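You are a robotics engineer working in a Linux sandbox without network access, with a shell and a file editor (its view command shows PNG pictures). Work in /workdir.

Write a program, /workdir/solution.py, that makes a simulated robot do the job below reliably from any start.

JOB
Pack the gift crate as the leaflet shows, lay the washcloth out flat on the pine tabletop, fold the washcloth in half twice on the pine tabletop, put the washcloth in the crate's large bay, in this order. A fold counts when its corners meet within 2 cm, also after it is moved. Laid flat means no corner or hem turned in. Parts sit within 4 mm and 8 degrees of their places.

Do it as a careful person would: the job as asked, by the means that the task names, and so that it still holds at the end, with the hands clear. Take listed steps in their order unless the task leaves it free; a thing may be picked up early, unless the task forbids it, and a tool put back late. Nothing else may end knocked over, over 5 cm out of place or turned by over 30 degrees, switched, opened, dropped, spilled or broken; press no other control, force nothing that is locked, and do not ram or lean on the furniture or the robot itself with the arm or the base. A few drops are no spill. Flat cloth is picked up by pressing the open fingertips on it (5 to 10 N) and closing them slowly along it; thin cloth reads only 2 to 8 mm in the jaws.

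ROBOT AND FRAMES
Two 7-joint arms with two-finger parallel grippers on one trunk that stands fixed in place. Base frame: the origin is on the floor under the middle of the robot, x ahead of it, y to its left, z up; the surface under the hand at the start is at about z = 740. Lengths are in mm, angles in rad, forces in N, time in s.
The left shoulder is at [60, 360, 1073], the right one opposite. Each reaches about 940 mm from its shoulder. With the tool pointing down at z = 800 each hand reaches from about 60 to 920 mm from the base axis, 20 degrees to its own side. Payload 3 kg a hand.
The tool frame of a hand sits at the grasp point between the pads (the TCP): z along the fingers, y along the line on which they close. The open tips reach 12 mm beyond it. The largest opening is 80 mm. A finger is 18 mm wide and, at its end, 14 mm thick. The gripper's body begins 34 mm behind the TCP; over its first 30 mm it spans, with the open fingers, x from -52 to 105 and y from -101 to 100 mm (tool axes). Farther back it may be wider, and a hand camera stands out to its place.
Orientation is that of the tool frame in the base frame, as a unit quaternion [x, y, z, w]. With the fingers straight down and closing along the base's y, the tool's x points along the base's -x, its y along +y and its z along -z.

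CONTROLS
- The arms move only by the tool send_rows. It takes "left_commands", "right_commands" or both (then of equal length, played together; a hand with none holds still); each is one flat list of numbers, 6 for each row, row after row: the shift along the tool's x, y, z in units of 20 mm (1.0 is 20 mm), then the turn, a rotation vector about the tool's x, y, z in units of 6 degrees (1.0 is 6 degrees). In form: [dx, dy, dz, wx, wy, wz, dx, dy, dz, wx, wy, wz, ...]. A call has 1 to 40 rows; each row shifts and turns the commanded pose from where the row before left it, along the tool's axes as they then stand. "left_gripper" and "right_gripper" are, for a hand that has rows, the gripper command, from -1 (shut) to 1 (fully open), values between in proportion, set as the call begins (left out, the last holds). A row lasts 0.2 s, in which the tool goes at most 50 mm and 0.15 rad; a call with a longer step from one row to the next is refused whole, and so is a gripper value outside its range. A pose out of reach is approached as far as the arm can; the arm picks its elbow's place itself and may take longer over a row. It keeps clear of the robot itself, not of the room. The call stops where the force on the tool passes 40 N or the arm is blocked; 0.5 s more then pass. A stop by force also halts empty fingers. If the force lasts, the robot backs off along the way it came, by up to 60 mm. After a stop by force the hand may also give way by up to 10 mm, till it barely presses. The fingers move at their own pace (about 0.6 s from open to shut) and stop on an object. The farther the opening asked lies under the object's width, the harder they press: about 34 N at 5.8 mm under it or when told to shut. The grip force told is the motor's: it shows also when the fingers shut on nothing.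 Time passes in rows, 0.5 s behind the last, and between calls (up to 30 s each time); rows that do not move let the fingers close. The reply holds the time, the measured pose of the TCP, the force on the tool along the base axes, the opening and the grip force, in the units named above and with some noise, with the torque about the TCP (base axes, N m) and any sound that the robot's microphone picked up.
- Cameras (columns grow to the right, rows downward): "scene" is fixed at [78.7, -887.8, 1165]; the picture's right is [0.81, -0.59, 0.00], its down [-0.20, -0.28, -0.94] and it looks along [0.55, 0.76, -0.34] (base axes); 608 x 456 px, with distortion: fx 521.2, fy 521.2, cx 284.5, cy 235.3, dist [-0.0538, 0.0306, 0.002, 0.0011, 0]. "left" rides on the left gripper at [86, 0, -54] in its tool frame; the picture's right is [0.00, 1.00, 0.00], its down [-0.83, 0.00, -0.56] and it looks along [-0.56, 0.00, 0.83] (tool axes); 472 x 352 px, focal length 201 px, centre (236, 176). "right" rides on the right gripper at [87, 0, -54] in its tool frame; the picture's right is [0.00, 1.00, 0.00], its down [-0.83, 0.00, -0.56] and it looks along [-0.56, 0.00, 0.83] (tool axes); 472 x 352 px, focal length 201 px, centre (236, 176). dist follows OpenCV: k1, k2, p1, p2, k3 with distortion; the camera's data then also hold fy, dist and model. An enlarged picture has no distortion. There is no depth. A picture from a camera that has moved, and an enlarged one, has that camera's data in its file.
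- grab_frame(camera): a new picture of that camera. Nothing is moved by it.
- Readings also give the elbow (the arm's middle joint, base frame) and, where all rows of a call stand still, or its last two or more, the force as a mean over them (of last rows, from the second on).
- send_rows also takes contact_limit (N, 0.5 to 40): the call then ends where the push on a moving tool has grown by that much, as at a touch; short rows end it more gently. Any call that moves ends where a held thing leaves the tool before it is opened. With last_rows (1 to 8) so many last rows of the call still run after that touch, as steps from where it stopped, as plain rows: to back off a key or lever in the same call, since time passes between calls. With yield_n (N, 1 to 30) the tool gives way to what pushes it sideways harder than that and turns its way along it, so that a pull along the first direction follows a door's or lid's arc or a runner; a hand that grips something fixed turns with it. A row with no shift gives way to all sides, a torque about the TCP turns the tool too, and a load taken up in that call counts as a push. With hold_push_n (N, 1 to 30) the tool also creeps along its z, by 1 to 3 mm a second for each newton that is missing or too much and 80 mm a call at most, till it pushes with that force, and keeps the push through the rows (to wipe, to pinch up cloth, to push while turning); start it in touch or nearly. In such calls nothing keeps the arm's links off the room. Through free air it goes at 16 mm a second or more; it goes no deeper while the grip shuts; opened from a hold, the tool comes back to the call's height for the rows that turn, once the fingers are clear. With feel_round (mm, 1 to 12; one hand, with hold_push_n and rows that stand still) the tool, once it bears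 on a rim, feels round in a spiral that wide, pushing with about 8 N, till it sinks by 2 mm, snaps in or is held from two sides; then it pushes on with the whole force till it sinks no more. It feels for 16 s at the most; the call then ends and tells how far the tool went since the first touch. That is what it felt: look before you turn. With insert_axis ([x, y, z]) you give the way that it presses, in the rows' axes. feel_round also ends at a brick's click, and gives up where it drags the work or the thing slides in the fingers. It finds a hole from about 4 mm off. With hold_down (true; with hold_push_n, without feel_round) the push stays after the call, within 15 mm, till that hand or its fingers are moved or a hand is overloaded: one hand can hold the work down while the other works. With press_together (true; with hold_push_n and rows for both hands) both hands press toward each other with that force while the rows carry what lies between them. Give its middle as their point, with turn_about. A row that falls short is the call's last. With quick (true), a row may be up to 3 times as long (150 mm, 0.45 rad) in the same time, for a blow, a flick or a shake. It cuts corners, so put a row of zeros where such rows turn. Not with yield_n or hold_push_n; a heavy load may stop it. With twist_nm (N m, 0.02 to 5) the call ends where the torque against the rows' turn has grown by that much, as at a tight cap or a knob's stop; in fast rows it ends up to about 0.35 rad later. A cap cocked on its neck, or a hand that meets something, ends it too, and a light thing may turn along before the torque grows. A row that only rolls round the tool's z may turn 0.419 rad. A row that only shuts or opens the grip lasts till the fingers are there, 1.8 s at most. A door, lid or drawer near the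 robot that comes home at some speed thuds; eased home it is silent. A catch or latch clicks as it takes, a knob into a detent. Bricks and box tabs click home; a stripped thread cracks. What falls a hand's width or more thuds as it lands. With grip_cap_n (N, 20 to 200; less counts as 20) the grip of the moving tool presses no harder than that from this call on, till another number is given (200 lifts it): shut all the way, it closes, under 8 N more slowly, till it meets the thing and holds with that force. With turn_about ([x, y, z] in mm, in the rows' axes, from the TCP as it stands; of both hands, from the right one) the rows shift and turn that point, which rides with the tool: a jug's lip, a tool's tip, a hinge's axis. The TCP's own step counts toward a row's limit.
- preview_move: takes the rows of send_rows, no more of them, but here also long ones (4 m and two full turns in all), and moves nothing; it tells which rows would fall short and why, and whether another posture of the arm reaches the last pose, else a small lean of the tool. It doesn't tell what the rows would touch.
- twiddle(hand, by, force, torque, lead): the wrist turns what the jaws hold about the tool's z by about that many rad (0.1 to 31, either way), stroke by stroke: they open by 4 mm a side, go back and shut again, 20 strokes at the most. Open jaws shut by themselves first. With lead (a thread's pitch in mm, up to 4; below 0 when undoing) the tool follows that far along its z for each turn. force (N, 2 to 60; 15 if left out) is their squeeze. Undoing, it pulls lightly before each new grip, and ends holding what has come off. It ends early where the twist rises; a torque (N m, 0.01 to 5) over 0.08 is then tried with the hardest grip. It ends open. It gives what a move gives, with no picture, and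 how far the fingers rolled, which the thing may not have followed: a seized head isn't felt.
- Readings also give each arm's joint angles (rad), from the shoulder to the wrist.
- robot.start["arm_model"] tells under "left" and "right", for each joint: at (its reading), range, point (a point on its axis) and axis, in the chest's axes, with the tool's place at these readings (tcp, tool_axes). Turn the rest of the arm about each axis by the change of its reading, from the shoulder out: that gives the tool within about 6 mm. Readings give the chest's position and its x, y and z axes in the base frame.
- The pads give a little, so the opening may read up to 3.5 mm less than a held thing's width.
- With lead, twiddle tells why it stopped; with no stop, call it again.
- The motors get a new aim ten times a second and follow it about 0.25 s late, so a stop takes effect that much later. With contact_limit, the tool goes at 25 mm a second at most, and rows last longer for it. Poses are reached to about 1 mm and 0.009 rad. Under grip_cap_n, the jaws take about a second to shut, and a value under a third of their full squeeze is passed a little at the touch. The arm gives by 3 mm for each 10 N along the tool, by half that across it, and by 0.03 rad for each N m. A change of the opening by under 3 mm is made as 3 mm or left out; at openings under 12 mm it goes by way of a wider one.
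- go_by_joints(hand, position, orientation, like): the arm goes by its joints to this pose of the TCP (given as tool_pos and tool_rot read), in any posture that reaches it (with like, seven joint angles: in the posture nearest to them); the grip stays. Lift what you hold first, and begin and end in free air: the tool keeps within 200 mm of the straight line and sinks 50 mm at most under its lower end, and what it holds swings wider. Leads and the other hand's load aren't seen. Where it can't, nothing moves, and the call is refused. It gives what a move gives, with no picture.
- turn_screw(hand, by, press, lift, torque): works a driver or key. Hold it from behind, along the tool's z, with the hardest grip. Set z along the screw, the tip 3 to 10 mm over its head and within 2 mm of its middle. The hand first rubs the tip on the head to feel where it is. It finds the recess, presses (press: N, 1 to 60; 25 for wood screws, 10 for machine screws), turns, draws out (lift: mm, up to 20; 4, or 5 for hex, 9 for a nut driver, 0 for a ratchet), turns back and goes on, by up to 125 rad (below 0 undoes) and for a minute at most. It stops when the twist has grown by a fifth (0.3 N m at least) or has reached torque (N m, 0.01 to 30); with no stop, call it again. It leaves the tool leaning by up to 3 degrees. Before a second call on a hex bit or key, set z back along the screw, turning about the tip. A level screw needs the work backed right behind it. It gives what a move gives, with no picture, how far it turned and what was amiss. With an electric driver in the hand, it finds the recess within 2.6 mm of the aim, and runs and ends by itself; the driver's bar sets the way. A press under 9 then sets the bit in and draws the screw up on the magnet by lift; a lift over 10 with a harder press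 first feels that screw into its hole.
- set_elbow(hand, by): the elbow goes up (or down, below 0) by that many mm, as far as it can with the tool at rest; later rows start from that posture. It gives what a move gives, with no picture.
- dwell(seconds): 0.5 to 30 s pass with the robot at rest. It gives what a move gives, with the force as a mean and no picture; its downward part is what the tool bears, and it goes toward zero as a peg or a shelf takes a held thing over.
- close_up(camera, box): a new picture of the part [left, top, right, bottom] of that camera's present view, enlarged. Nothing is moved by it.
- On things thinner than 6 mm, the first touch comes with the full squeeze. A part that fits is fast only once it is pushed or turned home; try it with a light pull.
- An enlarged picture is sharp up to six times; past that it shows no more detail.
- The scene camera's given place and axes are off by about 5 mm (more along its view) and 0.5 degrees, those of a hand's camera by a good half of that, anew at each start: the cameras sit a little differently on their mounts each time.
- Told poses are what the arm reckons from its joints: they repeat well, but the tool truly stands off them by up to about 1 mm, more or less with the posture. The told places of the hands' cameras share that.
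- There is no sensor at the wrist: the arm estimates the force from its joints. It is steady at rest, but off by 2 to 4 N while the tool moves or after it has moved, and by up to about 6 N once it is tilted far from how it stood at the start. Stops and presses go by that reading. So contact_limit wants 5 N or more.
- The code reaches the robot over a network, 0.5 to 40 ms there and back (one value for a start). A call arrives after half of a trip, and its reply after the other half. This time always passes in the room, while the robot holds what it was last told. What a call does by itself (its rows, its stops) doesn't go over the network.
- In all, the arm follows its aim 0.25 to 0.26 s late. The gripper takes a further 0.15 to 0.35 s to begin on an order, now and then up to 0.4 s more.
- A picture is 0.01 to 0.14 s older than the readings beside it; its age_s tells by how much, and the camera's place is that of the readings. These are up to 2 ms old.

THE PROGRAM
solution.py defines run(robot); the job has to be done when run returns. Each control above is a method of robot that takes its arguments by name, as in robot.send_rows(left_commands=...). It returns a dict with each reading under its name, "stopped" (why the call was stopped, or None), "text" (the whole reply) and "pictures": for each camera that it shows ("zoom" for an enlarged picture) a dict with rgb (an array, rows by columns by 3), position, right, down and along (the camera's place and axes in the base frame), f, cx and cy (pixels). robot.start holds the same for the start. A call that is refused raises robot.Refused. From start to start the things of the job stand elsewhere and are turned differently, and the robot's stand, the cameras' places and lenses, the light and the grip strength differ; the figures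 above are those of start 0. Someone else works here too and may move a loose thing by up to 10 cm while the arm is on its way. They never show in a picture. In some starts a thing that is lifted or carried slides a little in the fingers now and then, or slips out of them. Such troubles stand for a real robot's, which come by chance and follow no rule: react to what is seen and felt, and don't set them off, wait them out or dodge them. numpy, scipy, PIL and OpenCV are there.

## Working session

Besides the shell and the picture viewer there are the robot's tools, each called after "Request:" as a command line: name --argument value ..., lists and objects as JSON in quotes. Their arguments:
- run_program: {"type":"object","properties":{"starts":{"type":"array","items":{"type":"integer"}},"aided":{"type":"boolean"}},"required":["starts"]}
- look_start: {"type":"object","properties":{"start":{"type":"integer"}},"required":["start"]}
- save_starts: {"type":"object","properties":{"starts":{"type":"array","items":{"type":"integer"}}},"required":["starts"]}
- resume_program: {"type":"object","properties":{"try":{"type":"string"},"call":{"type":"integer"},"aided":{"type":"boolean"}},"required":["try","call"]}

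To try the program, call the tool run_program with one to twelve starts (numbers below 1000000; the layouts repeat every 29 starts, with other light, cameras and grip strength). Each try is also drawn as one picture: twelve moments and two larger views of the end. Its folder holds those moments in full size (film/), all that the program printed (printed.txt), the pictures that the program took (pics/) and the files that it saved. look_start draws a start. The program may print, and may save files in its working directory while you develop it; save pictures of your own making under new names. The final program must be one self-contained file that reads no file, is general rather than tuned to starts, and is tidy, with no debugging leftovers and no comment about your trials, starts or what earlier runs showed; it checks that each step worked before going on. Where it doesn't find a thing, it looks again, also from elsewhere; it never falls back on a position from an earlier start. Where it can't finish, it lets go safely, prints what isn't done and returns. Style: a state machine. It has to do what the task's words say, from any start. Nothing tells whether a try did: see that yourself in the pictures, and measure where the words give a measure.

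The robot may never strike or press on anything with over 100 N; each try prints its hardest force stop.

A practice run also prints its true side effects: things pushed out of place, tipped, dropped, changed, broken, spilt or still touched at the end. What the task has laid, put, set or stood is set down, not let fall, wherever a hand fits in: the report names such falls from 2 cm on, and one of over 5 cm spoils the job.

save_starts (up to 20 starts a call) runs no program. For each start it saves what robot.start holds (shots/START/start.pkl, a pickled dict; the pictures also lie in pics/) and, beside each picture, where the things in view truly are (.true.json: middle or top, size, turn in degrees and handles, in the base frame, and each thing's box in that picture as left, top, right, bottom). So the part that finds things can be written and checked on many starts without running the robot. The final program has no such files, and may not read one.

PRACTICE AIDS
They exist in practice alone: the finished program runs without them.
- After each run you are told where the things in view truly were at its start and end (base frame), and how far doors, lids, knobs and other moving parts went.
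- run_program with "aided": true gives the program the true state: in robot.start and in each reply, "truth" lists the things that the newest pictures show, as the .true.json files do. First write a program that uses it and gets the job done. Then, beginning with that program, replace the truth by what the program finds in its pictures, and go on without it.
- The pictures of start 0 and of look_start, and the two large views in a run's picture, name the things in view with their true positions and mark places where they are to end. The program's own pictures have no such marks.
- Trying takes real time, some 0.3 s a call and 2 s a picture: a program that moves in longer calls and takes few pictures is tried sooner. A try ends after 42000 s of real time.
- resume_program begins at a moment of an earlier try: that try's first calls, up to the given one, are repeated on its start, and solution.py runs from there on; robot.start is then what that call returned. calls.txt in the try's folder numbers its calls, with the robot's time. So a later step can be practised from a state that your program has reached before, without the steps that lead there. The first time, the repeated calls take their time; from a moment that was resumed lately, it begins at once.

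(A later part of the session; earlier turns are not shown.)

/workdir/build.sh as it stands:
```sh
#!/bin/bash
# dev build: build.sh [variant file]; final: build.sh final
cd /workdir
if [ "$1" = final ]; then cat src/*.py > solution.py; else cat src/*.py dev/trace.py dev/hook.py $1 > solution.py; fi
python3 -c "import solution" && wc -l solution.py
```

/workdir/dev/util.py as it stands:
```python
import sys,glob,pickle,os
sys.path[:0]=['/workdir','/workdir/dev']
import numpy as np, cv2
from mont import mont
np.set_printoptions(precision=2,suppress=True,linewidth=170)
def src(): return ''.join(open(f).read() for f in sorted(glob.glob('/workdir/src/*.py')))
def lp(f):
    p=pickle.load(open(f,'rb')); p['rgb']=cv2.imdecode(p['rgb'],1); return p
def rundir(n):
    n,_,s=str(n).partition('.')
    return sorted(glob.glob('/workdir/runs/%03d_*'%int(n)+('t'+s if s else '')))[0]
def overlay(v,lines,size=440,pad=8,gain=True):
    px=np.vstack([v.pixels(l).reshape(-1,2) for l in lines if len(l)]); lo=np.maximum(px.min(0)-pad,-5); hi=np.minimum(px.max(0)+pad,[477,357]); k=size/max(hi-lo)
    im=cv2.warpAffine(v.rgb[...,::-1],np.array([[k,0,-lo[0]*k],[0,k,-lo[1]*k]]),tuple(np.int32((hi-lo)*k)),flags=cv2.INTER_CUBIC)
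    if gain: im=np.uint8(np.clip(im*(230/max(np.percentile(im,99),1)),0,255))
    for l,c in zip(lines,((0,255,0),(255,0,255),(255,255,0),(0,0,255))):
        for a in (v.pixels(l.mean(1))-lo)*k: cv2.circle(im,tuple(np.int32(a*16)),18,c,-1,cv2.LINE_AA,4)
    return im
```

Request:
run_program --starts '[19,24,12,4,7,9,21,27,101,105,110,115]' --aided true

```text
start 19: the program ran to its end; ended at 250 s after 123 calls; force stops 0; side effects: none; picture: runs/057_start19/film.png
truly, at the start (base frame, mm): crate divider middle [555.0, -279.0, 771.0], turned 2.0 degrees; bubble bath bottle middle [670.0, -378.0, 782.0], turned -34.0 degrees; lip balm middle [590.0, -462.0, 769.0], turned -118.0 degrees; guest soap middle [591.0, -394.0, 760.0], turned -118.0 degrees; gift ball middle [406.0, -326.0, 765.0], turned -111.0 degrees; gift ball middle [513.0, -360.0, 765.0], turned -90.0 degrees; gift ball middle [427.0, -423.0, 765.0], turned 38.0 degrees; washcloth middle [569.0, 198.0, 759.0], its own corners [[593.0, 291.0, 743.0], [508.0, 222.0, 743.0], [576.0, 22.0, 743.0], [677.0, 213.0, 743.0]], 37% lying open; pine tabletop top [648.0, -60.0, 740.0], turned -90.0 degrees; crate's large bay top [492.0, -125.0, 745.0], turned -90.0 degrees; divider rest middle [555.0, -279.0, 749.0], turned -88.0 degrees; pine gift crate middle [556.0, -125.0, 760.0], turned -90.0 degrees; leaflet middle [832.0, -250.0, 873.0], turned -90.0 degrees; light switch rocker middle [934.0, -430.0, 1193.0], turned to 7.0 degrees (shut -7.0, open 7.0)
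truly, at the end (base frame, mm): crate divider middle [589.0, -128.0, 772.0], turned -90.0 degrees; bubble bath bottle middle [670.0, -378.0, 782.0], turned -34.0 degrees; lip balm middle [590.0, -462.0, 769.0], turned -118.0 degrees; guest soap middle [591.0, -394.0, 760.0], turned -118.0 degrees; gift ball middle [406.0, -326.0, 765.0], turned -111.0 degrees; gift ball middle [513.0, -360.0, 765.0], turned -90.0 degrees; gift ball middle [427.0, -423.0, 765.0], turned 38.0 degrees; washcloth middle [569.0, 198.0, 759.0], its own corners [[593.0, 291.0, 743.0], [508.0, 222.0, 743.0], [576.0, 22.0, 743.0], [677.0, 213.0, 743.0]], 37% lying open; pine tabletop top [648.0, -60.0, 740.0], turned -90.0 degrees; crate's large bay top [493.0, -128.0, 745.0], turned -90.0 degrees; divider rest middle [565.0, -266.0, 749.0], turned -92.0 degrees
truly, parts that move: light switch rocker turns from -7 (shut) to 7 (open) degrees: 7 at the start, 7 to 7 on the way, 7 at the end
H divider 5.2
  #121 t245.7 R[1] [588.9,-127.3,791.0] y90.3 l[-0.1,0.2] F[0.4,0.3,1.5] g13.0 n0 
  #122 t246.8 R[3] [588.2,-127.7,829.2] y90.3 l[-0.1,0.2] F[1.0,0.5,-0.2] g13.0 n0 
SEATED [589.0, -128.0, 772.0]
  #123 t250.0 R[12] [418.9,-559.6,1040.8] y19.9 l[0.1,0.0] F[0.2,1.4,0.0] g13.0 n0 
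Not done: pack the crate, lay the washcloth flat, fold it once, fold it twice, put it in the bay
CPU 45

start 24: the program ran to its end; ended at 288 s after 152 calls; force stops 0; side effects: none; picture: runs/057_start24/film.png
truly, at the start (base frame, mm): crate divider middle [720.0, -229.0, 771.0], turned -5.0 degrees; bubble bath bottle middle [694.0, -306.0, 782.0], turned -41.0 degrees; lip balm middle [762.0, -344.0, 769.0], turned 35.0 degrees; guest soap middle [545.0, -245.0, 760.0], turned 24.0 degrees; gift ball middle [510.0, -401.0, 765.0], turned -90.0 degrees; gift ball middle [616.0, -321.0, 765.0], turned -159.0 degrees; gift ball middle [532.0, -318.0, 765.0], turned -135.0 degrees; washcloth middle [662.0, 244.0, 759.0], its own corners [[683.0, 337.0, 744.0], [599.0, 265.0, 743.0], [686.0, 71.0, 743.0], [771.0, 261.0, 743.0]], 37% lying open; pine tabletop top [748.0, -10.0, 740.0], turned -90.0 degrees; crate's large bay top [592.0, -75.0, 745.0], turned -90.0 degrees; divider rest middle [720.0, -229.0, 749.0], turned -95.0 degrees; pine gift crate middle [656.0, -75.0, 760.0], turned -90.0 degrees
truly, at the end (base frame, mm): crate divider middle [729.0, -251.0, 756.0], turned -6.0 degrees; bubble bath bottle middle [694.0, -306.0, 782.0], turned -41.0 degrees; lip balm middle [762.0, -344.0, 769.0], turned 35.0 degrees; guest soap middle [545.0, -245.0, 760.0], turned 24.0 degrees; gift ball middle [510.0, -401.0, 765.0], turned -90.0 degrees; gift ball middle [616.0, -321.0, 765.0], turned -159.0 degrees; gift ball middle [532.0, -318.0, 765.0], turned -135.0 degrees; washcloth middle [662.0, 244.0, 759.0], its own corners [[683.0, 337.0, 744.0], [599.0, 265.0, 743.0], [686.0, 71.0, 743.0], [771.0, 261.0, 743.0]],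 37% lying open; pine tabletop top [748.0, -10.0, 740.0], turned -90.0 degrees; crate's large bay top [592.0, -75.0, 745.0], turned -90.0 degrees
truly, parts that move: light switch rocker turns from -7 (shut) to 7 (open) degrees: 7 at the start, 7 to 7 on the way, 7 at the end
1 t286.6 R[10] [418.7,-560.2,1040.6] y19.7 l[0.2,0.0] F[-1.4,-1.6,-0.5] g79.9 n0 
  #152 t288.1 R[0] [418.7,-560.4,1040.8] y19.8 l[0.1,-0.1] F[-1.8,-0.7,0.3] g79.9 n0 hand=right position=[418.7,-560.2,1040.6] like=[-0.954,-0.387,0.45,2.553,0.0,0.969,-0.787] orientation=[-0.171,0.985,0.0,0.002]
Not done: pack the crate, lay the washcloth flat, fold it once, fold it twice, put it in the bay
CPU 89

start 12: the program ran to its end; ended at 1534 s after 691 calls; force stops 0; side effects: none; picture: runs/057_start12/film.png
truly, at the start (base frame, mm): crate divider middle [568.0, -225.0, 771.0], turned -1.0 degrees; bubble bath bottle middle [624.0, -306.0, 782.0], turned 64.0 degrees; lip balm middle [700.0, -259.0, 769.0], turned 155.0 degrees; guest soap middle [643.0, -392.0, 760.0], turned -131.0 degrees; gift ball middle [394.0, -367.0, 765.0], turned -89.0 degrees; gift ball middle [505.0, -313.0, 765.0], turned -57.0 degrees; gift ball middle [410.0, -291.0, 765.0], turned -54.0 degrees; washcloth middle [515.0, 276.0, 759.0], its own corners [[533.0, 366.0, 743.0], [453.0, 290.0, 743.0], [540.0, 103.0, 743.0], [623.0, 309.0, 745.0]], 36% lying open; pine tabletop top [648.0, -10.0, 740.0], turned -90.0 degrees; crate's large bay top [492.0, -75.0, 745.0], turned -90.0 degrees; pine gift crate middle [556.0, -75.0, 760.0], turned -90.0 degrees; divider rest middle [568.0, -225.0, 749.0], turned -91.0 degrees; leaflet middle [832.0, -200.0, 873.0], turned -90.0 degrees
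truly, at the end (base frame, mm): crate divider middle [588.0, -193.0, 763.0], turned 0.0 degrees; bubble bath bottle middle [624.0, -306.0, 782.0], turned 64.0 degrees; lip balm middle [700.0, -259.0, 769.0], turned 155.0 degrees; guest soap middle [643.0, -392.0, 760.0], turned -131.0 degrees; gift ball middle [394.0, -367.0, 765.0], turned -89.0 degrees; gift ball middle [505.0, -313.0, 765.0], turned -57.0 degrees; gift ball middle [410.0, -291.0, 765.0], turned -54.0 degrees; washcloth middle [515.0, 276.0, 759.0], its own corners [[533.0, 366.0, 743.0], [453.0, 290.0, 743.0], [540.0, 103.0, 743.0], [623.0, 309.0, 745.0]], 36% lying open; pine tabletop top [648.0, -10.0, 740.0], turned -90.0 degrees; crate's large bay top [492.0, -75.0, 745.0], turned -90.0 degrees
truly, parts that move: light switch rocker turns from -7 (shut) to 7 (open) degrees: 7 at the start, 7 to 7 on the way, 7 at the end
1.4,2.0,2.0] g0.0 n23 
  #689 t1529.7 R[11] [577.8,-186.4,799.6] y75.2 l[0.1,-0.1] F[2.1,1.1,3.2] g0.0 n24 contact_limit=6
  #690 t1531.0 R[4] [577.3,-186.7,849.9] y75.2 l[0.2,-0.0] F[1.2,0.3,1.1] g0.0 n23 
  #691 t1534.4 R[10] [420.1,-558.9,1040.1] y19.8 l[-0.0,0.2] F[1.3,-0.2,1.6] g0.0 n24 
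Not done: pack the crate, lay the washcloth flat, fold it once, fold it twice, put it in the bay
CPU 663

start 4: the program ran to its end; ended at 206 s after 101 calls; force stops 0; side effects: none; picture: runs/057_start4/film.png
truly, at the start (base frame, mm): crate divider middle [553.0, -228.0, 771.0], turned -1.0 degrees; bubble bath bottle middle [568.0, -406.0, 782.0], turned 153.0 degrees; lip balm middle [635.0, -381.0, 769.0], turned -91.0 degrees; guest soap middle [701.0, -270.0, 760.0], turned 30.0 degrees; gift ball middle [498.0, -303.0, 765.0], turned 121.0 degrees; gift ball middle [741.0, -337.0, 765.0], turned 0.0 degrees; gift ball middle [604.0, -318.0, 765.0], turned 65.0 degrees; washcloth middle [600.0, 254.0, 759.0], its own corners [[618.0, 344.0, 743.0], [537.0, 273.0, 743.0], [628.0, 81.0, 743.0], [710.0, 279.0, 744.0]], 37% lying open; pine tabletop top [698.0, -10.0, 740.0], turned -90.0 degrees; crate's large bay top [542.0, -75.0, 745.0], turned -90.0 degrees; pine gift crate middle [606.0, -75.0, 760.0], turned -90.0 degrees
truly, at the end (base frame, mm): crate divider middle [638.0, -80.0, 772.0], turned -90.0 degrees; bubble bath bottle middle [568.0, -406.0, 782.0], turned 153.0 degrees; lip balm middle [635.0, -381.0, 769.0], turned -91.0 degrees; guest soap middle [701.0, -270.0, 760.0], turned 30.0 degrees; gift ball middle [498.0, -303.0, 765.0], turned 121.0 degrees; gift ball middle [741.0, -337.0, 765.0], turned 0.0 degrees; gift ball middle [604.0, -318.0, 765.0], turned 65.0 degrees; washcloth middle [600.0, 254.0, 759.0], its own corners [[618.0, 344.0, 743.0], [537.0, 273.0, 743.0], [628.0, 81.0, 743.0], [710.0, 279.0, 744.0]], 37% lying open; pine tabletop top [698.0, -10.0, 740.0], turned -90.0 degrees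; crate's large bay top [541.0, -80.0, 745.0], turned -90.0 degrees
13] [420.4,-560.9,1040.2] y20.1 l[-0.1,-0.0] F[1.0,0.3,0.4] g12.9 n0 
  #101 t205.8 R[0] [420.3,-560.8,1040.8] y20.1 l[0.2,-0.2] F[1.6,-0.3,1.1] g12.9 n0 hand=right position=[420.4,-560.9,1040.2] like=[-0.9510000000000001,-0.377,0.45,2.546,0.0,0.97,-0.796] orientation=[-0.175,0.985,0.0,-0.001]
Not done: pack the crate, lay the washcloth flat, fold it once, fold it twice, put it in the bay
CPU 29

start 7: the program ran to its end; ended at 200 s after 101 calls; force stops 0; side effects: none; picture: runs/057_start7/film.png
truly, at the start (base frame, mm): crate divider middle [646.0, -138.0, 771.0], turned -11.0 degrees; bubble bath bottle middle [522.0, -307.0, 782.0], turned 178.0 degrees; lip balm middle [492.0, -204.0, 769.0], turned 136.0 degrees; guest soap middle [470.0, -142.0, 760.0], turned -84.0 degrees; gift ball middle [444.0, -311.0, 765.0], turned 55.0 degrees; gift ball middle [731.0, -242.0, 765.0], turned 9.0 degrees; gift ball middle [592.0, -257.0, 765.0], turned -121.0 degrees; washcloth middle [574.0, 333.0, 759.0], its own corners [[591.0, 427.0, 743.0], [513.0, 348.0, 743.0], [600.0, 157.0, 743.0], [680.0, 362.0, 744.0]], 37% lying open; pine tabletop top [698.0, 90.0, 740.0], turned -90.0 degrees; crate's large bay top [542.0, 25.0, 745.0], turned -90.0 degrees; divider rest middle [646.0, -138.0, 749.0], turned -101.0 degrees; pine gift crate middle [606.0, 25.0, 760.0], turned -90.0 degrees; leaflet middle [882.0, -100.0, 873.0], turned -90.0 degrees; light switch rocker middle [984.0, -280.0, 1193.0], turned to 7.0 degrees (shut -7.0, open 7.0)
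truly, at the end (base frame, mm): crate divider middle [638.0, 21.0, 772.0], turned -90.0 degrees; bubble bath bottle middle [522.0, -307.0, 782.0], turned 178.0 degrees; lip balm middle [492.0, -204.0, 769.0], turned 136.0 degrees; guest soap middle [470.0, -142.0, 760.0], turned -84.0 degrees; gift ball middle [444.0, -311.0, 765.0], turned 55.0 degrees; gift ball middle [731.0, -242.0, 765.0], turned 9.0 degrees; gift ball middle [592.0, -257.0, 765.0], turned -121.0 degrees; washcloth middle [574.0, 333.0, 759.0], its own corners [[591.0, 427.0, 743.0], [513.0, 348.0, 743.0], [600.0, 157.0, 743.0], [680.0, 362.0, 744.0]], 37% lying open; pine tabletop top [698.0, 90.0, 740.0], turned -90.0 degrees; crate's large bay top [542.0, 21.0, 745.0], turned -90.0 degrees
truly, parts that move: light switch rocker turns from -7 (shut) to 7 (open) degrees: 7 at the start, 7 to 7 on the way, 7 at the end
[15] [419.9,-560.6,1039.1] y19.8 l[0.3,0.2] F[1.0,1.8,0.2] g13.0 n0 
  #101 t200.3 R[0] [420.0,-560.4,1039.3] y20.0 l[0.4,-0.1] F[0.1,0.7,0.0] g13.0 n0 hand=right position=[419.9,-560.6,1039.1] like=[-0.9550000000000001,-0.382,0.45,2.553,0.0,0.962,-0.796] orientation=[-0.172,0.985,0.001,0.003]
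Not done: pack the crate, lay the washcloth flat, fold it once, fold it twice, put it in the bay
CPU 30

start 9: the program ran to its end; ended at 246 s after 121 calls; force stops 0; side effects: none; picture: runs/057_start9/film.png
truly, at the start (base frame, mm): crate divider middle [622.0, -170.0, 771.0], turned 0.0 degrees; bubble bath bottle middle [630.0, -267.0, 782.0], turned -10.0 degrees; lip balm middle [794.0, -243.0, 769.0], turned -160.0 degrees; guest soap middle [676.0, -326.0, 760.0], turned 4.0 degrees; gift ball middle [519.0, -344.0, 765.0], turned -90.0 degrees; gift ball middle [717.0, -262.0, 765.0], turned -46.0 degrees; gift ball middle [535.0, -274.0, 765.0], turned 160.0 degrees; washcloth middle [608.0, 291.0, 759.0], its own corners [[622.0, 378.0, 743.0], [547.0, 304.0, 743.0], [641.0, 116.0, 743.0], [710.0, 320.0, 744.0]], 37% lying open; pine tabletop top [748.0, 40.0, 740.0], turned -90.0 degrees; crate's large bay top [592.0, -25.0, 745.0], turned -90.0 degrees; divider rest middle [622.0, -170.0, 749.0], turned -90.0 degrees; pine gift crate middle [656.0, -25.0, 760.0], turned -90.0 degrees
truly, at the end (base frame, mm): crate divider middle [689.0, -32.0, 772.0], turned 90.0 degrees; bubble bath bottle middle [630.0, -267.0, 782.0], turned -10.0 degrees; lip balm middle [794.0, -243.0, 769.0], turned -160.0 degrees; guest soap middle [676.0, -326.0, 760.0], turned 4.0 degrees; gift ball middle [519.0, -344.0, 765.0], turned -90.0 degrees; gift ball middle [717.0, -262.0, 765.0], turned -46.0 degrees; gift ball middle [535.0, -274.0, 765.0], turned 160.0 degrees; washcloth middle [608.0, 291.0, 759.0], its own corners [[622.0, 378.0, 743.0], [547.0, 304.0, 743.0], [641.0, 116.0, 743.0], [710.0, 320.0, 744.0]], 37%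 lying open; pine tabletop top [748.0, 40.0, 740.0], turned -90.0 degrees; crate's large bay top [593.0, -33.0, 745.0], turned -90.0 degrees
truly, parts that move: light switch rocker turns from -7 (shut) to 7 (open) degrees: 7 at the start, 7 to 7 on the way, 7 at the end
14] [420.0,-558.9,1038.8] y20.1 l[0.0,-0.2] F[1.4,0.2,-0.6] g12.9 n0 
  #121 t245.9 R[0] [419.4,-558.8,1039.0] y20.3 l[0.0,-0.1] F[0.5,0.4,-0.1] g12.9 n0 hand=right position=[420.0,-558.9,1038.8] like=[-0.9490000000000001,-0.38,0.45,2.553,0.0,0.965,-0.796] orientation=[-0.175,0.985,-0.002,0.0]
Not done: pack the crate, lay the washcloth flat, fold it once, fold it twice, put it in the bay
CPU 37

start 21: the program ran to its end; ended at 198 s after 100 calls; force stops 0; side effects: none; picture: runs/057_start21/film.png
truly, at the start (base frame, mm): crate divider middle [698.0, -174.0, 771.0], turned 3.0 degrees; bubble bath bottle middle [743.0, -251.0, 782.0], turned 89.0 degrees; lip balm middle [683.0, -351.0, 769.0], turned 87.0 degrees; guest soap middle [749.0, -327.0, 760.0], turned -20.0 degrees; gift ball middle [586.0, -357.0, 765.0], turned 97.0 degrees; gift ball middle [542.0, -185.0, 765.0], turned -24.0 degrees; gift ball middle [642.0, -277.0, 765.0], turned 36.0 degrees; washcloth middle [645.0, 293.0, 761.0], its own corners [[677.0, 383.0, 743.0], [592.0, 316.0, 743.0], [641.0, 119.0, 747.0], [761.0, 308.0, 744.0]], 33% lying open; pine tabletop top [798.0, 40.0, 740.0], turned -90.0 degrees; crate's large bay top [642.0, -25.0, 745.0], turned -90.0 degrees; pine gift crate middle [706.0, -25.0, 760.0], turned -90.0 degrees
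truly, at the end (base frame, mm): crate divider middle [738.0, -30.0, 772.0], turned -90.0 degrees; bubble bath bottle middle [743.0, -251.0, 782.0], turned 89.0 degrees; lip balm middle [683.0, -351.0, 769.0], turned 87.0 degrees; guest soap middle [749.0, -327.0, 760.0], turned -20.0 degrees; gift ball middle [586.0, -357.0, 765.0], turned 97.0 degrees; gift ball middle [542.0, -185.0, 765.0], turned -24.0 degrees; gift ball middle [642.0, -277.0, 765.0], turned 36.0 degrees; washcloth middle [645.0, 293.0, 761.0], its own corners [[677.0, 383.0, 743.0], [592.0, 316.0, 743.0], [641.0, 119.0, 747.0], [761.0, 308.0, 744.0]], 33% lying open; pine tabletop top [798.0, 40.0, 740.0], turned -90.0 degrees; crate's large bay top [641.0, -30.0, 745.0], turned -90.0 degrees
truly, parts that move: light switch rocker turns from -7 (shut) to 7 (open) degrees: 7 at the start, 7 to 7 on the way, 7 at the end
PTH divider 5.1
  #98 t192.7 R[1] [737.8,-28.6,791.9] y90.2 l[0.2,0.1] F[1.2,-2.7,-0.2] g12.9 n0 
  #99 t193.8 R[3] [737.2,-29.7,828.0] y90.2 l[0.1,0.1] F[1.5,-1.3,-0.4] g12.9 n0 
SEATED [738.0, -30.0, 772.0]
  #100 t198.3 R[15] [420.3,-558.5,1040.7] y20.1 l[0.0,-0.2] F[0.9,0.6,-0.8] g12.9 n0 
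Not done: pack the crate, lay the washcloth flat, fold it once, fold it twice, put it in the bay
CPU 29

start 27: the program ran to its end; ended at 194 s after 99 calls; force stops 0; side effects: none; picture: runs/057_start27/film.png
truly, at the start (base frame, mm): crate divider middle [502.0, -273.0, 771.0], turned 4.0 degrees; bubble bath bottle middle [611.0, -360.0, 782.0], turned 179.0 degrees; lip balm middle [704.0, -447.0, 769.0], turned -43.0 degrees; guest soap middle [661.0, -307.0, 760.0], turned 17.0 degrees; gift ball middle [462.0, -361.0, 765.0], turned -88.0 degrees; gift ball middle [394.0, -448.0, 765.0], turned -77.0 degrees; gift ball middle [496.0, -441.0, 765.0], turned -67.0 degrees; washcloth middle [566.0, 202.0, 758.0], its own corners [[545.0, 289.0, 743.0], [504.0, 195.0, 743.0], [666.0, 57.0, 743.0], [658.0, 274.0, 744.0]], 36% lying open; pine tabletop top [648.0, -60.0, 740.0], turned -90.0 degrees; crate's large bay top [492.0, -125.0, 745.0], turned -90.0 degrees; divider rest middle [502.0, -273.0, 749.0], turned -86.0 degrees; pine gift crate middle [556.0, -125.0, 760.0], turned -90.0 degrees; leaflet middle [832.0, -250.0, 873.0], turned -90.0 degrees; light switch rocker middle [934.0, -430.0, 1193.0], turned to 7.0 degrees (shut -7.0, open 7.0)
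truly, at the end (base frame, mm): crate divider middle [588.0, -129.0, 772.0], turned 90.0 degrees; bubble bath bottle middle [611.0, -360.0, 782.0], turned 179.0 degrees; lip balm middle [704.0, -447.0, 769.0], turned -43.0 degrees; guest soap middle [661.0, -307.0, 760.0], turned 17.0 degrees; gift ball middle [462.0, -361.0, 765.0], turned -88.0 degrees; gift ball middle [394.0, -448.0, 765.0], turned -77.0 degrees; gift ball middle [496.0, -441.0, 765.0], turned -67.0 degrees; washcloth middle [566.0, 202.0, 758.0], its own corners [[545.0, 289.0, 743.0], [504.0, 195.0, 743.0], [666.0, 57.0, 743.0], [658.0, 274.0, 744.0]], 36% lying open; pine tabletop top [648.0, -60.0, 740.0], turned -90.0 degrees; crate's large bay top [491.0, -128.0, 745.0], turned -90.0 degrees; divider rest middle [502.0, -273.0, 749.0], turned -86.0 degrees
truly, parts that move: light switch rocker turns from -7 (shut) to 7 (open) degrees: 7 at the start, 7 to 7 on the way, 7 at the end
] y90.3 l[-0.1,0.2] F[-0.4,1.1,-0.3] g13.0 n0 
        ~ crate divider [588, -129, 772] y90 t0
  #98 t190.6 R[3] [586.7,-128.0,829.7] y90.4 l[-0.1,0.9] F[-0.6,1.3,-1.5] g13.0 n0 
SEATED [588.0, -129.0, 772.0]
  #99 t194.4 R[12] [420.2,-558.6,1041.1] y19.9 l[0.1,-0.3] F[-0.5,1.0,-2.4] g13.0 n0 
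Not done: pack the crate, lay the washcloth flat, fold it once, fold it twice, put it in the bay
CPU 29

start 101: the program ran to its end; ended at 147 s after 73 calls; force stops 0; side effects: none; picture: runs/057_start101/film.png
truly, at the start (base frame, mm): crate divider middle [693.0, -186.0, 771.0], turned 0.0 degrees; bubble bath bottle middle [716.0, -275.0, 782.0], turned 66.0 degrees; lip balm middle [571.0, -158.0, 769.0], turned 84.0 degrees; guest soap middle [849.0, -340.0, 760.0], turned 101.0 degrees; gift ball middle [638.0, -289.0, 765.0], turned -86.0 degrees; gift ball middle [827.0, -249.0, 765.0], turned 129.0 degrees; gift ball middle [559.0, -255.0, 765.0], turned -77.0 degrees; washcloth middle [726.0, 301.0, 759.0], its own corners [[738.0, 395.0, 743.0], [663.0, 314.0, 743.0], [757.0, 129.0, 743.0], [835.0, 338.0, 744.0]], 38% lying open; pine tabletop top [798.0, 40.0, 740.0], turned -90.0 degrees; crate's large bay top [642.0, -25.0, 745.0], turned -90.0 degrees
truly, at the end (base frame, mm): crate divider middle [738.0, -28.0, 772.0], turned -90.0 degrees; bubble bath bottle middle [716.0, -275.0, 782.0], turned 66.0 degrees; lip balm middle [571.0, -158.0, 769.0], turned 84.0 degrees; guest soap middle [849.0, -340.0, 760.0], turned 101.0 degrees; gift ball middle [638.0, -289.0, 765.0], turned -86.0 degrees; gift ball middle [827.0, -249.0, 765.0], turned 129.0 degrees; gift ball middle [559.0, -255.0, 765.0], turned -77.0 degrees; washcloth middle [726.0, 301.0, 759.0], its own corners [[738.0, 395.0, 743.0], [663.0, 314.0, 743.0], [757.0, 129.0, 743.0], [835.0, 338.0, 744.0]], 38% lying open; pine tabletop top [798.0, 40.0, 740.0], turned -90.0 degrees; crate's large bay top [642.0, -28.0, 745.0], turned -90.0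 degrees
92.0] y90.1 l[-0.2,-10.1] F[2.2,-0.2,1.6] g13.0 n0 
        ~ crate divider [738, -28, 772] y-90 t0
  #72 t142.3 R[3] [737.5,-30.1,830.2] y90.1 l[0.0,-9.9] F[0.9,0.2,-0.9] g13.0 n0 
SEATED [738.0, -28.0, 772.0]
  #73 t146.8 R[15] [420.8,-559.5,1040.5] y20.0 l[0.0,-0.1] F[1.3,0.2,0.5] g13.0 n0 
Not done: pack the crate, lay the washcloth flat, fold it once, fold it twice, put it in the bay
CPU 32

start 105: the program ran to its end; ended at 153 s after 80 calls; force stops 0; side effects: none; picture: runs/057_start105/film.png
truly, at the start (base frame, mm): crate divider middle [550.0, -232.0, 771.0], turned 3.0 degrees; bubble bath bottle middle [542.0, -388.0, 782.0], turned -124.0 degrees; lip balm middle [548.0, -289.0, 769.0], turned 47.0 degrees; guest soap middle [627.0, -349.0, 760.0], turned -175.0 degrees; gift ball middle [405.0, -381.0, 765.0], turned 165.0 degrees; gift ball middle [648.0, -421.0, 765.0], turned 108.0 degrees; gift ball middle [402.0, -274.0, 765.0], turned -46.0 degrees; washcloth middle [590.0, 251.0, 759.0], its own corners [[563.0, 346.0, 743.0], [525.0, 239.0, 743.0], [695.0, 108.0, 743.0], [679.0, 326.0, 744.0]], 39% lying open; pine tabletop top [648.0, -10.0, 740.0], turned -90.0 degrees; crate's large bay top [492.0, -75.0, 745.0], turned -90.0 degrees; divider rest middle [550.0, -232.0, 749.0], turned -87.0 degrees; pine gift crate middle [556.0, -75.0, 760.0], turned -90.0 degrees
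truly, at the end (base frame, mm): crate divider middle [588.0, -80.0, 772.0], turned 90.0 degrees; bubble bath bottle middle [542.0, -388.0, 782.0], turned -124.0 degrees; lip balm middle [548.0, -289.0, 769.0], turned 47.0 degrees; guest soap middle [627.0, -349.0, 760.0], turned -175.0 degrees; gift ball middle [405.0, -381.0, 765.0], turned 165.0 degrees; gift ball middle [648.0, -421.0, 765.0], turned 108.0 degrees; gift ball middle [402.0, -274.0, 765.0], turned -46.0 degrees; washcloth middle [590.0, 251.0, 759.0], its own corners [[563.0, 346.0, 743.0], [525.0, 239.0, 743.0], [695.0, 108.0, 743.0], [679.0, 326.0, 744.0]], 39% lying open; pine tabletop top [648.0, -10.0, 740.0], turned -90.0 degrees; crate's large bay top [492.0, -81.0, 745.0], turned -90.0 degrees
TH divider 6.0
  #78 t148.6 R[1] [588.2,-80.4,791.8] y90.5 l[-0.1,-0.1] F[0.7,0.9,-0.5] g13.0 n0 
  #79 t149.7 R[3] [587.1,-81.2,829.9] y90.5 l[-0.1,-0.1] F[-0.8,1.5,-1.2] g13.0 n0 
SEATED [588.0, -80.0, 772.0]
  #80 t152.8 R[12] [418.9,-559.8,1039.5] y19.7 l[0.2,0.2] F[0.2,3.9,-1.9] g13.0 n0 
Not done: pack the crate, lay the washcloth flat, fold it once, fold it twice, put it in the bay
CPU 32

start 110: the program ran to its end; ended at 149 s after 78 calls; force stops 0; side effects: none; picture: runs/057_start110/film.png
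truly, at the start (base frame, mm): crate divider middle [644.0, -129.0, 771.0], turned 10.0 degrees; bubble bath bottle middle [773.0, -299.0, 782.0], turned -147.0 degrees; lip balm middle [771.0, -243.0, 769.0], turned -123.0 degrees; guest soap middle [671.0, -297.0, 760.0], turned -154.0 degrees; gift ball middle [548.0, -236.0, 765.0], turned -75.0 degrees; gift ball middle [698.0, -227.0, 765.0], turned -77.0 degrees; gift ball middle [497.0, -138.0, 765.0], turned 46.0 degrees; washcloth middle [678.0, 342.0, 760.0], its own corners [[706.0, 434.0, 743.0], [620.0, 367.0, 743.0], [685.0, 169.0, 743.0], [788.0, 355.0, 744.0]], 34% lying open; pine tabletop top [748.0, 90.0, 740.0], turned -90.0 degrees; crate's large bay top [592.0, 25.0, 745.0], turned -90.0 degrees; divider rest middle [644.0, -129.0, 749.0], turned -80.0 degrees; light switch rocker middle [1034.0, -280.0, 1193.0], turned to 7.0 degrees (shut -7.0, open 7.0); leaflet middle [932.0, -100.0, 873.0], turned -90.0 degrees; pine gift crate middle [656.0, 25.0, 760.0], turned -90.0 degrees
truly, at the end (base frame, mm): crate divider middle [689.0, 19.0, 772.0], turned 90.0 degrees; bubble bath bottle middle [773.0, -299.0, 782.0], turned -147.0 degrees; lip balm middle [771.0, -243.0, 769.0], turned -123.0 degrees; guest soap middle [671.0, -297.0, 760.0], turned -154.0 degrees; gift ball middle [548.0, -236.0, 765.0], turned -75.0 degrees; gift ball middle [698.0, -227.0, 765.0], turned -77.0 degrees; gift ball middle [497.0, -138.0, 765.0], turned 46.0 degrees; washcloth middle [678.0, 342.0, 760.0], its own corners [[706.0, 434.0, 743.0], [620.0, 367.0, 743.0], [685.0, 169.0, 743.0], [788.0, 355.0, 744.0]], 34% lying open; pine tabletop top [748.0, 90.0, 740.0], turned -90.0 degrees; crate's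 large bay top [593.0, 18.0, 745.0], turned -90.0 degrees
truly, parts that move: light switch rocker turns from -7 (shut) to 7 (open) degrees: 7 at the start, 7 to 7 on the way, 7 at the end
t0
DEPTH divider 6.2
  #76 t144.0 R[1] [688.6,19.4,792.6] y90.0 l[0.0,-0.2] F[0.5,-0.1,-0.1] g13.0 n0 
  #77 t145.1 R[3] [687.9,18.9,830.4] y90.0 l[0.0,-0.2] F[1.3,-0.2,0.2] g13.0 n0 
SEATED [689.0, 19.0, 772.0]
  #78 t148.8 R[15] [420.3,-560.6,1038.5] y19.8 l[0.2,0.3] F[1.5,0.9,0.0] g13.0 n0 
Not done: pack the crate, lay the washcloth flat, fold it once, fold it twice, put it in the bay
CPU 32

start 115: the program ran to its end; ended at 144 s after 73 calls; force stops 0; side effects: none; picture: runs/057_start115/film.png
truly, at the start (base frame, mm): crate divider middle [661.0, -220.0, 771.0], turned -5.0 degrees; bubble bath bottle middle [666.0, -289.0, 782.0], turned -84.0 degrees; lip balm middle [579.0, -289.0, 769.0], turned -45.0 degrees; guest soap middle [732.0, -376.0, 760.0], turned -146.0 degrees; gift ball middle [508.0, -377.0, 765.0], turned 32.0 degrees; gift ball middle [822.0, -290.0, 765.0], turned 49.0 degrees; gift ball middle [629.0, -348.0, 765.0], turned 176.0 degrees; washcloth middle [720.0, 276.0, 760.0], its own corners [[768.0, 373.0, 743.0], [675.0, 308.0, 744.0], [679.0, 112.0, 743.0], [832.0, 260.0, 743.0]], 35% lying open; pine tabletop top [798.0, -10.0, 740.0], turned -90.0 degrees; crate's large bay top [642.0, -75.0, 745.0], turned -90.0 degrees; divider rest middle [661.0, -220.0, 749.0], turned -95.0 degrees; pine gift crate middle [706.0, -75.0, 760.0], turned -90.0 degrees; leaflet middle [982.0, -200.0, 873.0], turned -90.0 degrees
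truly, at the end (base frame, mm): crate divider middle [738.0, -79.0, 772.0], turned 90.0 degrees; bubble bath bottle middle [666.0, -289.0, 782.0], turned -84.0 degrees; lip balm middle [579.0, -289.0, 769.0], turned -45.0 degrees; guest soap middle [732.0, -376.0, 760.0], turned -146.0 degrees; gift ball middle [508.0, -377.0, 765.0], turned 32.0 degrees; gift ball middle [822.0, -290.0, 765.0], turned 49.0 degrees; gift ball middle [629.0, -348.0, 765.0], turned 176.0 degrees; washcloth middle [720.0, 276.0, 760.0], its own corners [[768.0, 373.0, 743.0], [675.0, 308.0, 744.0], [679.0, 112.0, 743.0], [832.0, 260.0, 743.0]], 35% lying open; pine tabletop top [798.0, -10.0, 740.0], turned -90.0 degrees; crate's large bay top [641.0, -80.0, 745.0], turned -90.0 degrees
truly, parts that move: light switch rocker turns from -7 (shut) to 7 (open) degrees: 7 at the start, 7 to 7 on the way, 7 at the end
H divider 6.7
  #71 t139.2 R[1] [737.7,-80.0,793.1] y90.1 l[-0.2,10.2] F[1.0,0.5,-0.4] g13.0 n0 
  #72 t140.4 R[3] [736.9,-80.2,830.8] y90.1 l[-0.2,10.2] F[-0.4,0.2,-1.8] g13.0 n0 
SEATED [738.0, -79.0, 772.0]
  #73 t144.0 R[14] [419.5,-559.1,1041.5] y19.7 l[0.2,-0.1] F[1.2,0.4,-0.3] g13.0 n0 
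Not done: pack the crate, lay the washcloth flat, fold it once, fold it twice, put it in the bay
CPU 32
```

```bash
cd /workdir; grep -E 'FALLEN|fmeas|PINCH|^[a-z_]+: |~ crate div|~ divider|contact_limit=6|meas divider' runs/057_start24/printed.txt | cut -c1-170 | head -50; echo; grep -E 'FALLEN|PINCH|^[a-z_]+: |~ crate div|contact_limit=6' runs/057_start12/printed.txt | cut -c1-170| head -24
```

```text
  meas divider [ 718.5 -228.5   -6.     5. ] [ 720.  -229.    -5.5    5. ] 0.73
  meas divider [ 720.  -229.    -5.5    5. ] [ 720.  -228.5   -5.5    5. ] 0.96
        ~ crate divider [719, -229, 771] y-5 t0
        ~ crate divider [719, -229, 793] y-5 t0
        ~ crate divider [713, -194, 832] y-25 t2
        ~ crate divider [731, -206, 771] y-10 t63
        ~ divider rest [719, -229, 749] y-96 t0
  fmeas [ 730.3 -210.8  347.8   26.1   22.4    0. ] 0.63
  fmeas [ 730.  -211.3  349.7   27.7   25.1    0.2] 0.77
FALLEN FallenDivider [ 730.  -211.3  349.7   27.7   25.1    0.2]
  #67 t123.0 R[11] [729.7,-204.1,776.2] y29.8 l[0.0,-0.1] F[-0.5,0.4,0.9] g0.0 n21 contact_limit=6 STOP stopped in row 11 (right hand): the force on the tool changed by a
        ~ crate divider [729, -218, 761] y-7 t90
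        ~ crate divider [731, -246, 761] y-8 t90
        ~ crate divider [729, -251, 756] y-6 t54
  fmeas [ 728.  -256.1  354.    10.2   34.5   -1.7] 0.83
  fmeas [ 729.2 -256.9  354.    11.2   31.     0.7] 0.78
FALLEN FallenDivider [ 729.2 -256.9  354.    11.2   31.     0.7]
nudge: no finger fits to the divider
  fmeas [ 728.5 -256.9  353.9   10.5   33.6   -0.8] 0.82
  fmeas [ 729.2 -257.2  353.9   11.4   29.8    0.6] 0.74
FALLEN FallenDivider [ 729.2 -257.2  353.9   11.4   29.8    0.6]
nudge: no finger fits to the divider
  fmeas [ 728.4 -257.2  353.9   11.2   32.8   -0.2] 0.8
  fmeas [ 729.3 -257.1  354.    11.2   31.2    0.7] 0.77
FALLEN FallenDivider [ 729.3 -257.1  354.    11.2   31.2    0.7]
nudge: no finger fits to the divider
  fmeas [ 728.6 -257.   354.    11.1   32.6   -0.6] 0.81
  fmeas [ 729.1 -256.9  354.    11.4   31.6    0.6] 0.77
FALLEN FallenDivider [ 729.1 -256.9  354.    11.4   31.6    0.6]
nudge: no finger fits to the divider

        ~ crate divider [568, -225, 792] y-1 t0
        ~ crate divider [571, -199, 832] y-17 t0
        ~ crate divider [588, -189, 764] y2 t23
FALLEN Divider [ 568.4 -225.5   -1.2    5. ]
  #79 t154.7 R[10] [592.9,-177.0,799.2] y-59.9 l[-0.1,-0.1] F[-0.1,0.9,0.6] g0.0 n24 contact_limit=6
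        ~ crate divider [588, -191, 763] y0 t30
FALLEN Divider [ 586.2 -181.9    3.7    5. ]
  #114 t232.1 R[10] [591.8,-176.6,798.3] y-60.1 l[-0.5,0.1] F[1.2,-0.5,1.0] g0.0 n24 contact_limit=6
        ~ crate divider [588, -193, 763] y0 t32
FALLEN Divider [ 585.8 -182.3    4.     5. ]
  #149 t309.9 R[10] [576.3,-191.6,799.9] y90.2 l[0.2,0.0] F[0.7,0.4,2.6] g0.0 n23 contact_limit=6
FALLEN Divider [ 583.9 -193.     3.6    5. ]
  #176 t375.0 R[10] [593.7,-178.7,798.6] y-60.1 l[-0.1,-0.1] F[0.3,-1.0,3.8] g0.0 n23 contact_limit=6
FALLEN Divider [ 586.9 -183.3    4.7    5. ]
  #204 t446.0 R[11] [582.4,-177.8,800.0] y60.1 l[-0.1,-0.1] F[1.4,0.7,0.6] g0.0 n23 contact_limit=6
FALLEN Divider [ 588.9 -183.2   -4.6    5. ]
  #231 t510.9 R[10] [577.9,-186.2,799.0] y75.0 l[0.3,0.0] F[1.9,0.5,1.6] g0.0 n24 contact_limit=6
FALLEN Divider [ 585.2 -188.6    0.1    5. ]
  #265 t587.7 R[10] [594.4,-179.7,799.1] y-60.1 l[-0.1,0.1] F[1.7,1.5,2.7] g0.0 n24 contact_limit=6
FALLEN Divider [ 587.1 -182.9    4.8    5. ]
  #293 t653.9 R[10] [577.6,-186.6,798.8] y75.0 l[0.2,-0.0] F[0.7,2.3,2.6] g0.0 n24 contact_limit=6
FALLEN Divider [ 584.7 -188.6   -0.1    5. ]
  #320 t717.6 R[10] [577.9,-186.8,799.7] y75.0 l[0.0,0.3] F[1.9,-0.3,2.4] g0.0 n24 contact_limit=6
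FALLEN Divider [ 585.2 -188.6    0.1    5. ]
```

```bash
cd /workdir; sed -n 10,32p dev/dry.py; ./build.sh final; awk 'length>120' solution.py; python3 -m pyflakes solution.py 2>&1 | head
```

```text
    def __init__(s,n): s.start=pickle.load(open(f'shots/{n}/start.pkl','rb')); s.now=dict(s.start); s.poly=None; s.t=0; s.low=set()
    def send_rows(s,**k):
        n=dict(s.now)
        for h in HANDS:
            if h+'_commands' in k:
                q=J.arms.pose(h); p=q.pos; r=Rotation.from_matrix(q.rot); rows=np.reshape(k[h+'_commands'],(-1,6))
                for row in rows:
                    p=p+r.apply(row[:3]*20); r=r*Rotation.from_rotvec(np.radians(row[3:]*6)); q=Pose.from_matrix(p,r.as_matrix(),q.yaw)
                if reach_left(h,q)<-8: s.low.add('%s%s l%s %d'%(h[0],np.int32(p),np.int32(q.lean),reach_left(h,q)))
                n[h+'_tool_pos']=p.tolist(); n[h+'_tool_rot']=r.as_quat().tolist(); n[h+'_joint angles']=[0,0,.45,0,0,0]+[np.radians(q.yaw-bearing(p-SHOULDER[h]))*(1 if h=='left' else -1)]
                g=k.get(h+'_gripper')
                if g is not None: n[h+'_finger_gap']=(g+1)*40 if 'grip_cap_n' not in k else (J.packer.move.width if J.packer.next_part() else 10)
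        s.t+=len(rows)*.2+.5; n['stopped']=None; n['text']=''; s.now=n; return n
    def grab_frame(s,camera,box=None):
        v=J.arms.camera_at(camera,J.arms.pose(camera)); im=np.full((352,472,3),(200,160,100),np.uint8); c=v.centre+.5; f=v.f
        if box: z=min(472/(box[2]-box[0]),352/(box[3]-box[1])); f*=z; c=(c-np.add(box[:2],box[2:])/2)*z+[236,176]
        p=dict(rgb=im,f=f,cx=c[0],cy=c[1],position=v.told_pos,**dict(zip(('right','down','along'),v.told_axes.T)))
        if s.poly is not None: cv2.fillPoly(im,[np.int32(np.clip(View(p).pixels([at(q,3) for q in s.poly]),-1e4,1e4)*16)],(130,100,170),cv2.LINE_AA,4)
        return {'pictures':{camera:p,'zoom':p}}
    close_up=grab_frame
def after(cls,name,fn):
    f=getattr(cls,name)
    def g(s,*a,**k): r=f(s,*a,**k); fn(s,*a,**k); return r
2555 solution.py
python3.13: No module named pyflakes
```

```bash
cd /workdir; sed -i "s/                if g is not None: n\[h+'_finger_gap'\]=/                if g is not None: n[h+'_finger_force']=20 if 'grip_cap_n' in k else 0; n[h+'_finger_gap']=/" dev/dry.py; python3 dev/dry.py 0 15 2>&1 | tail -8; ./build.sh final; cp solution.py tmp/sol_058.py; rm -rf tmp/src_058; cp -r src tmp/src_058
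```

```text
0 [648.5 -10. ] The job is done.
   t375 cpu10 l[399 105 760] l[0 0] -9 | l[506 -32 796] l[  0 -44] -12
15 [797.5 140. ] The job is done.
   t454 cpu15 
2555 solution.py
```

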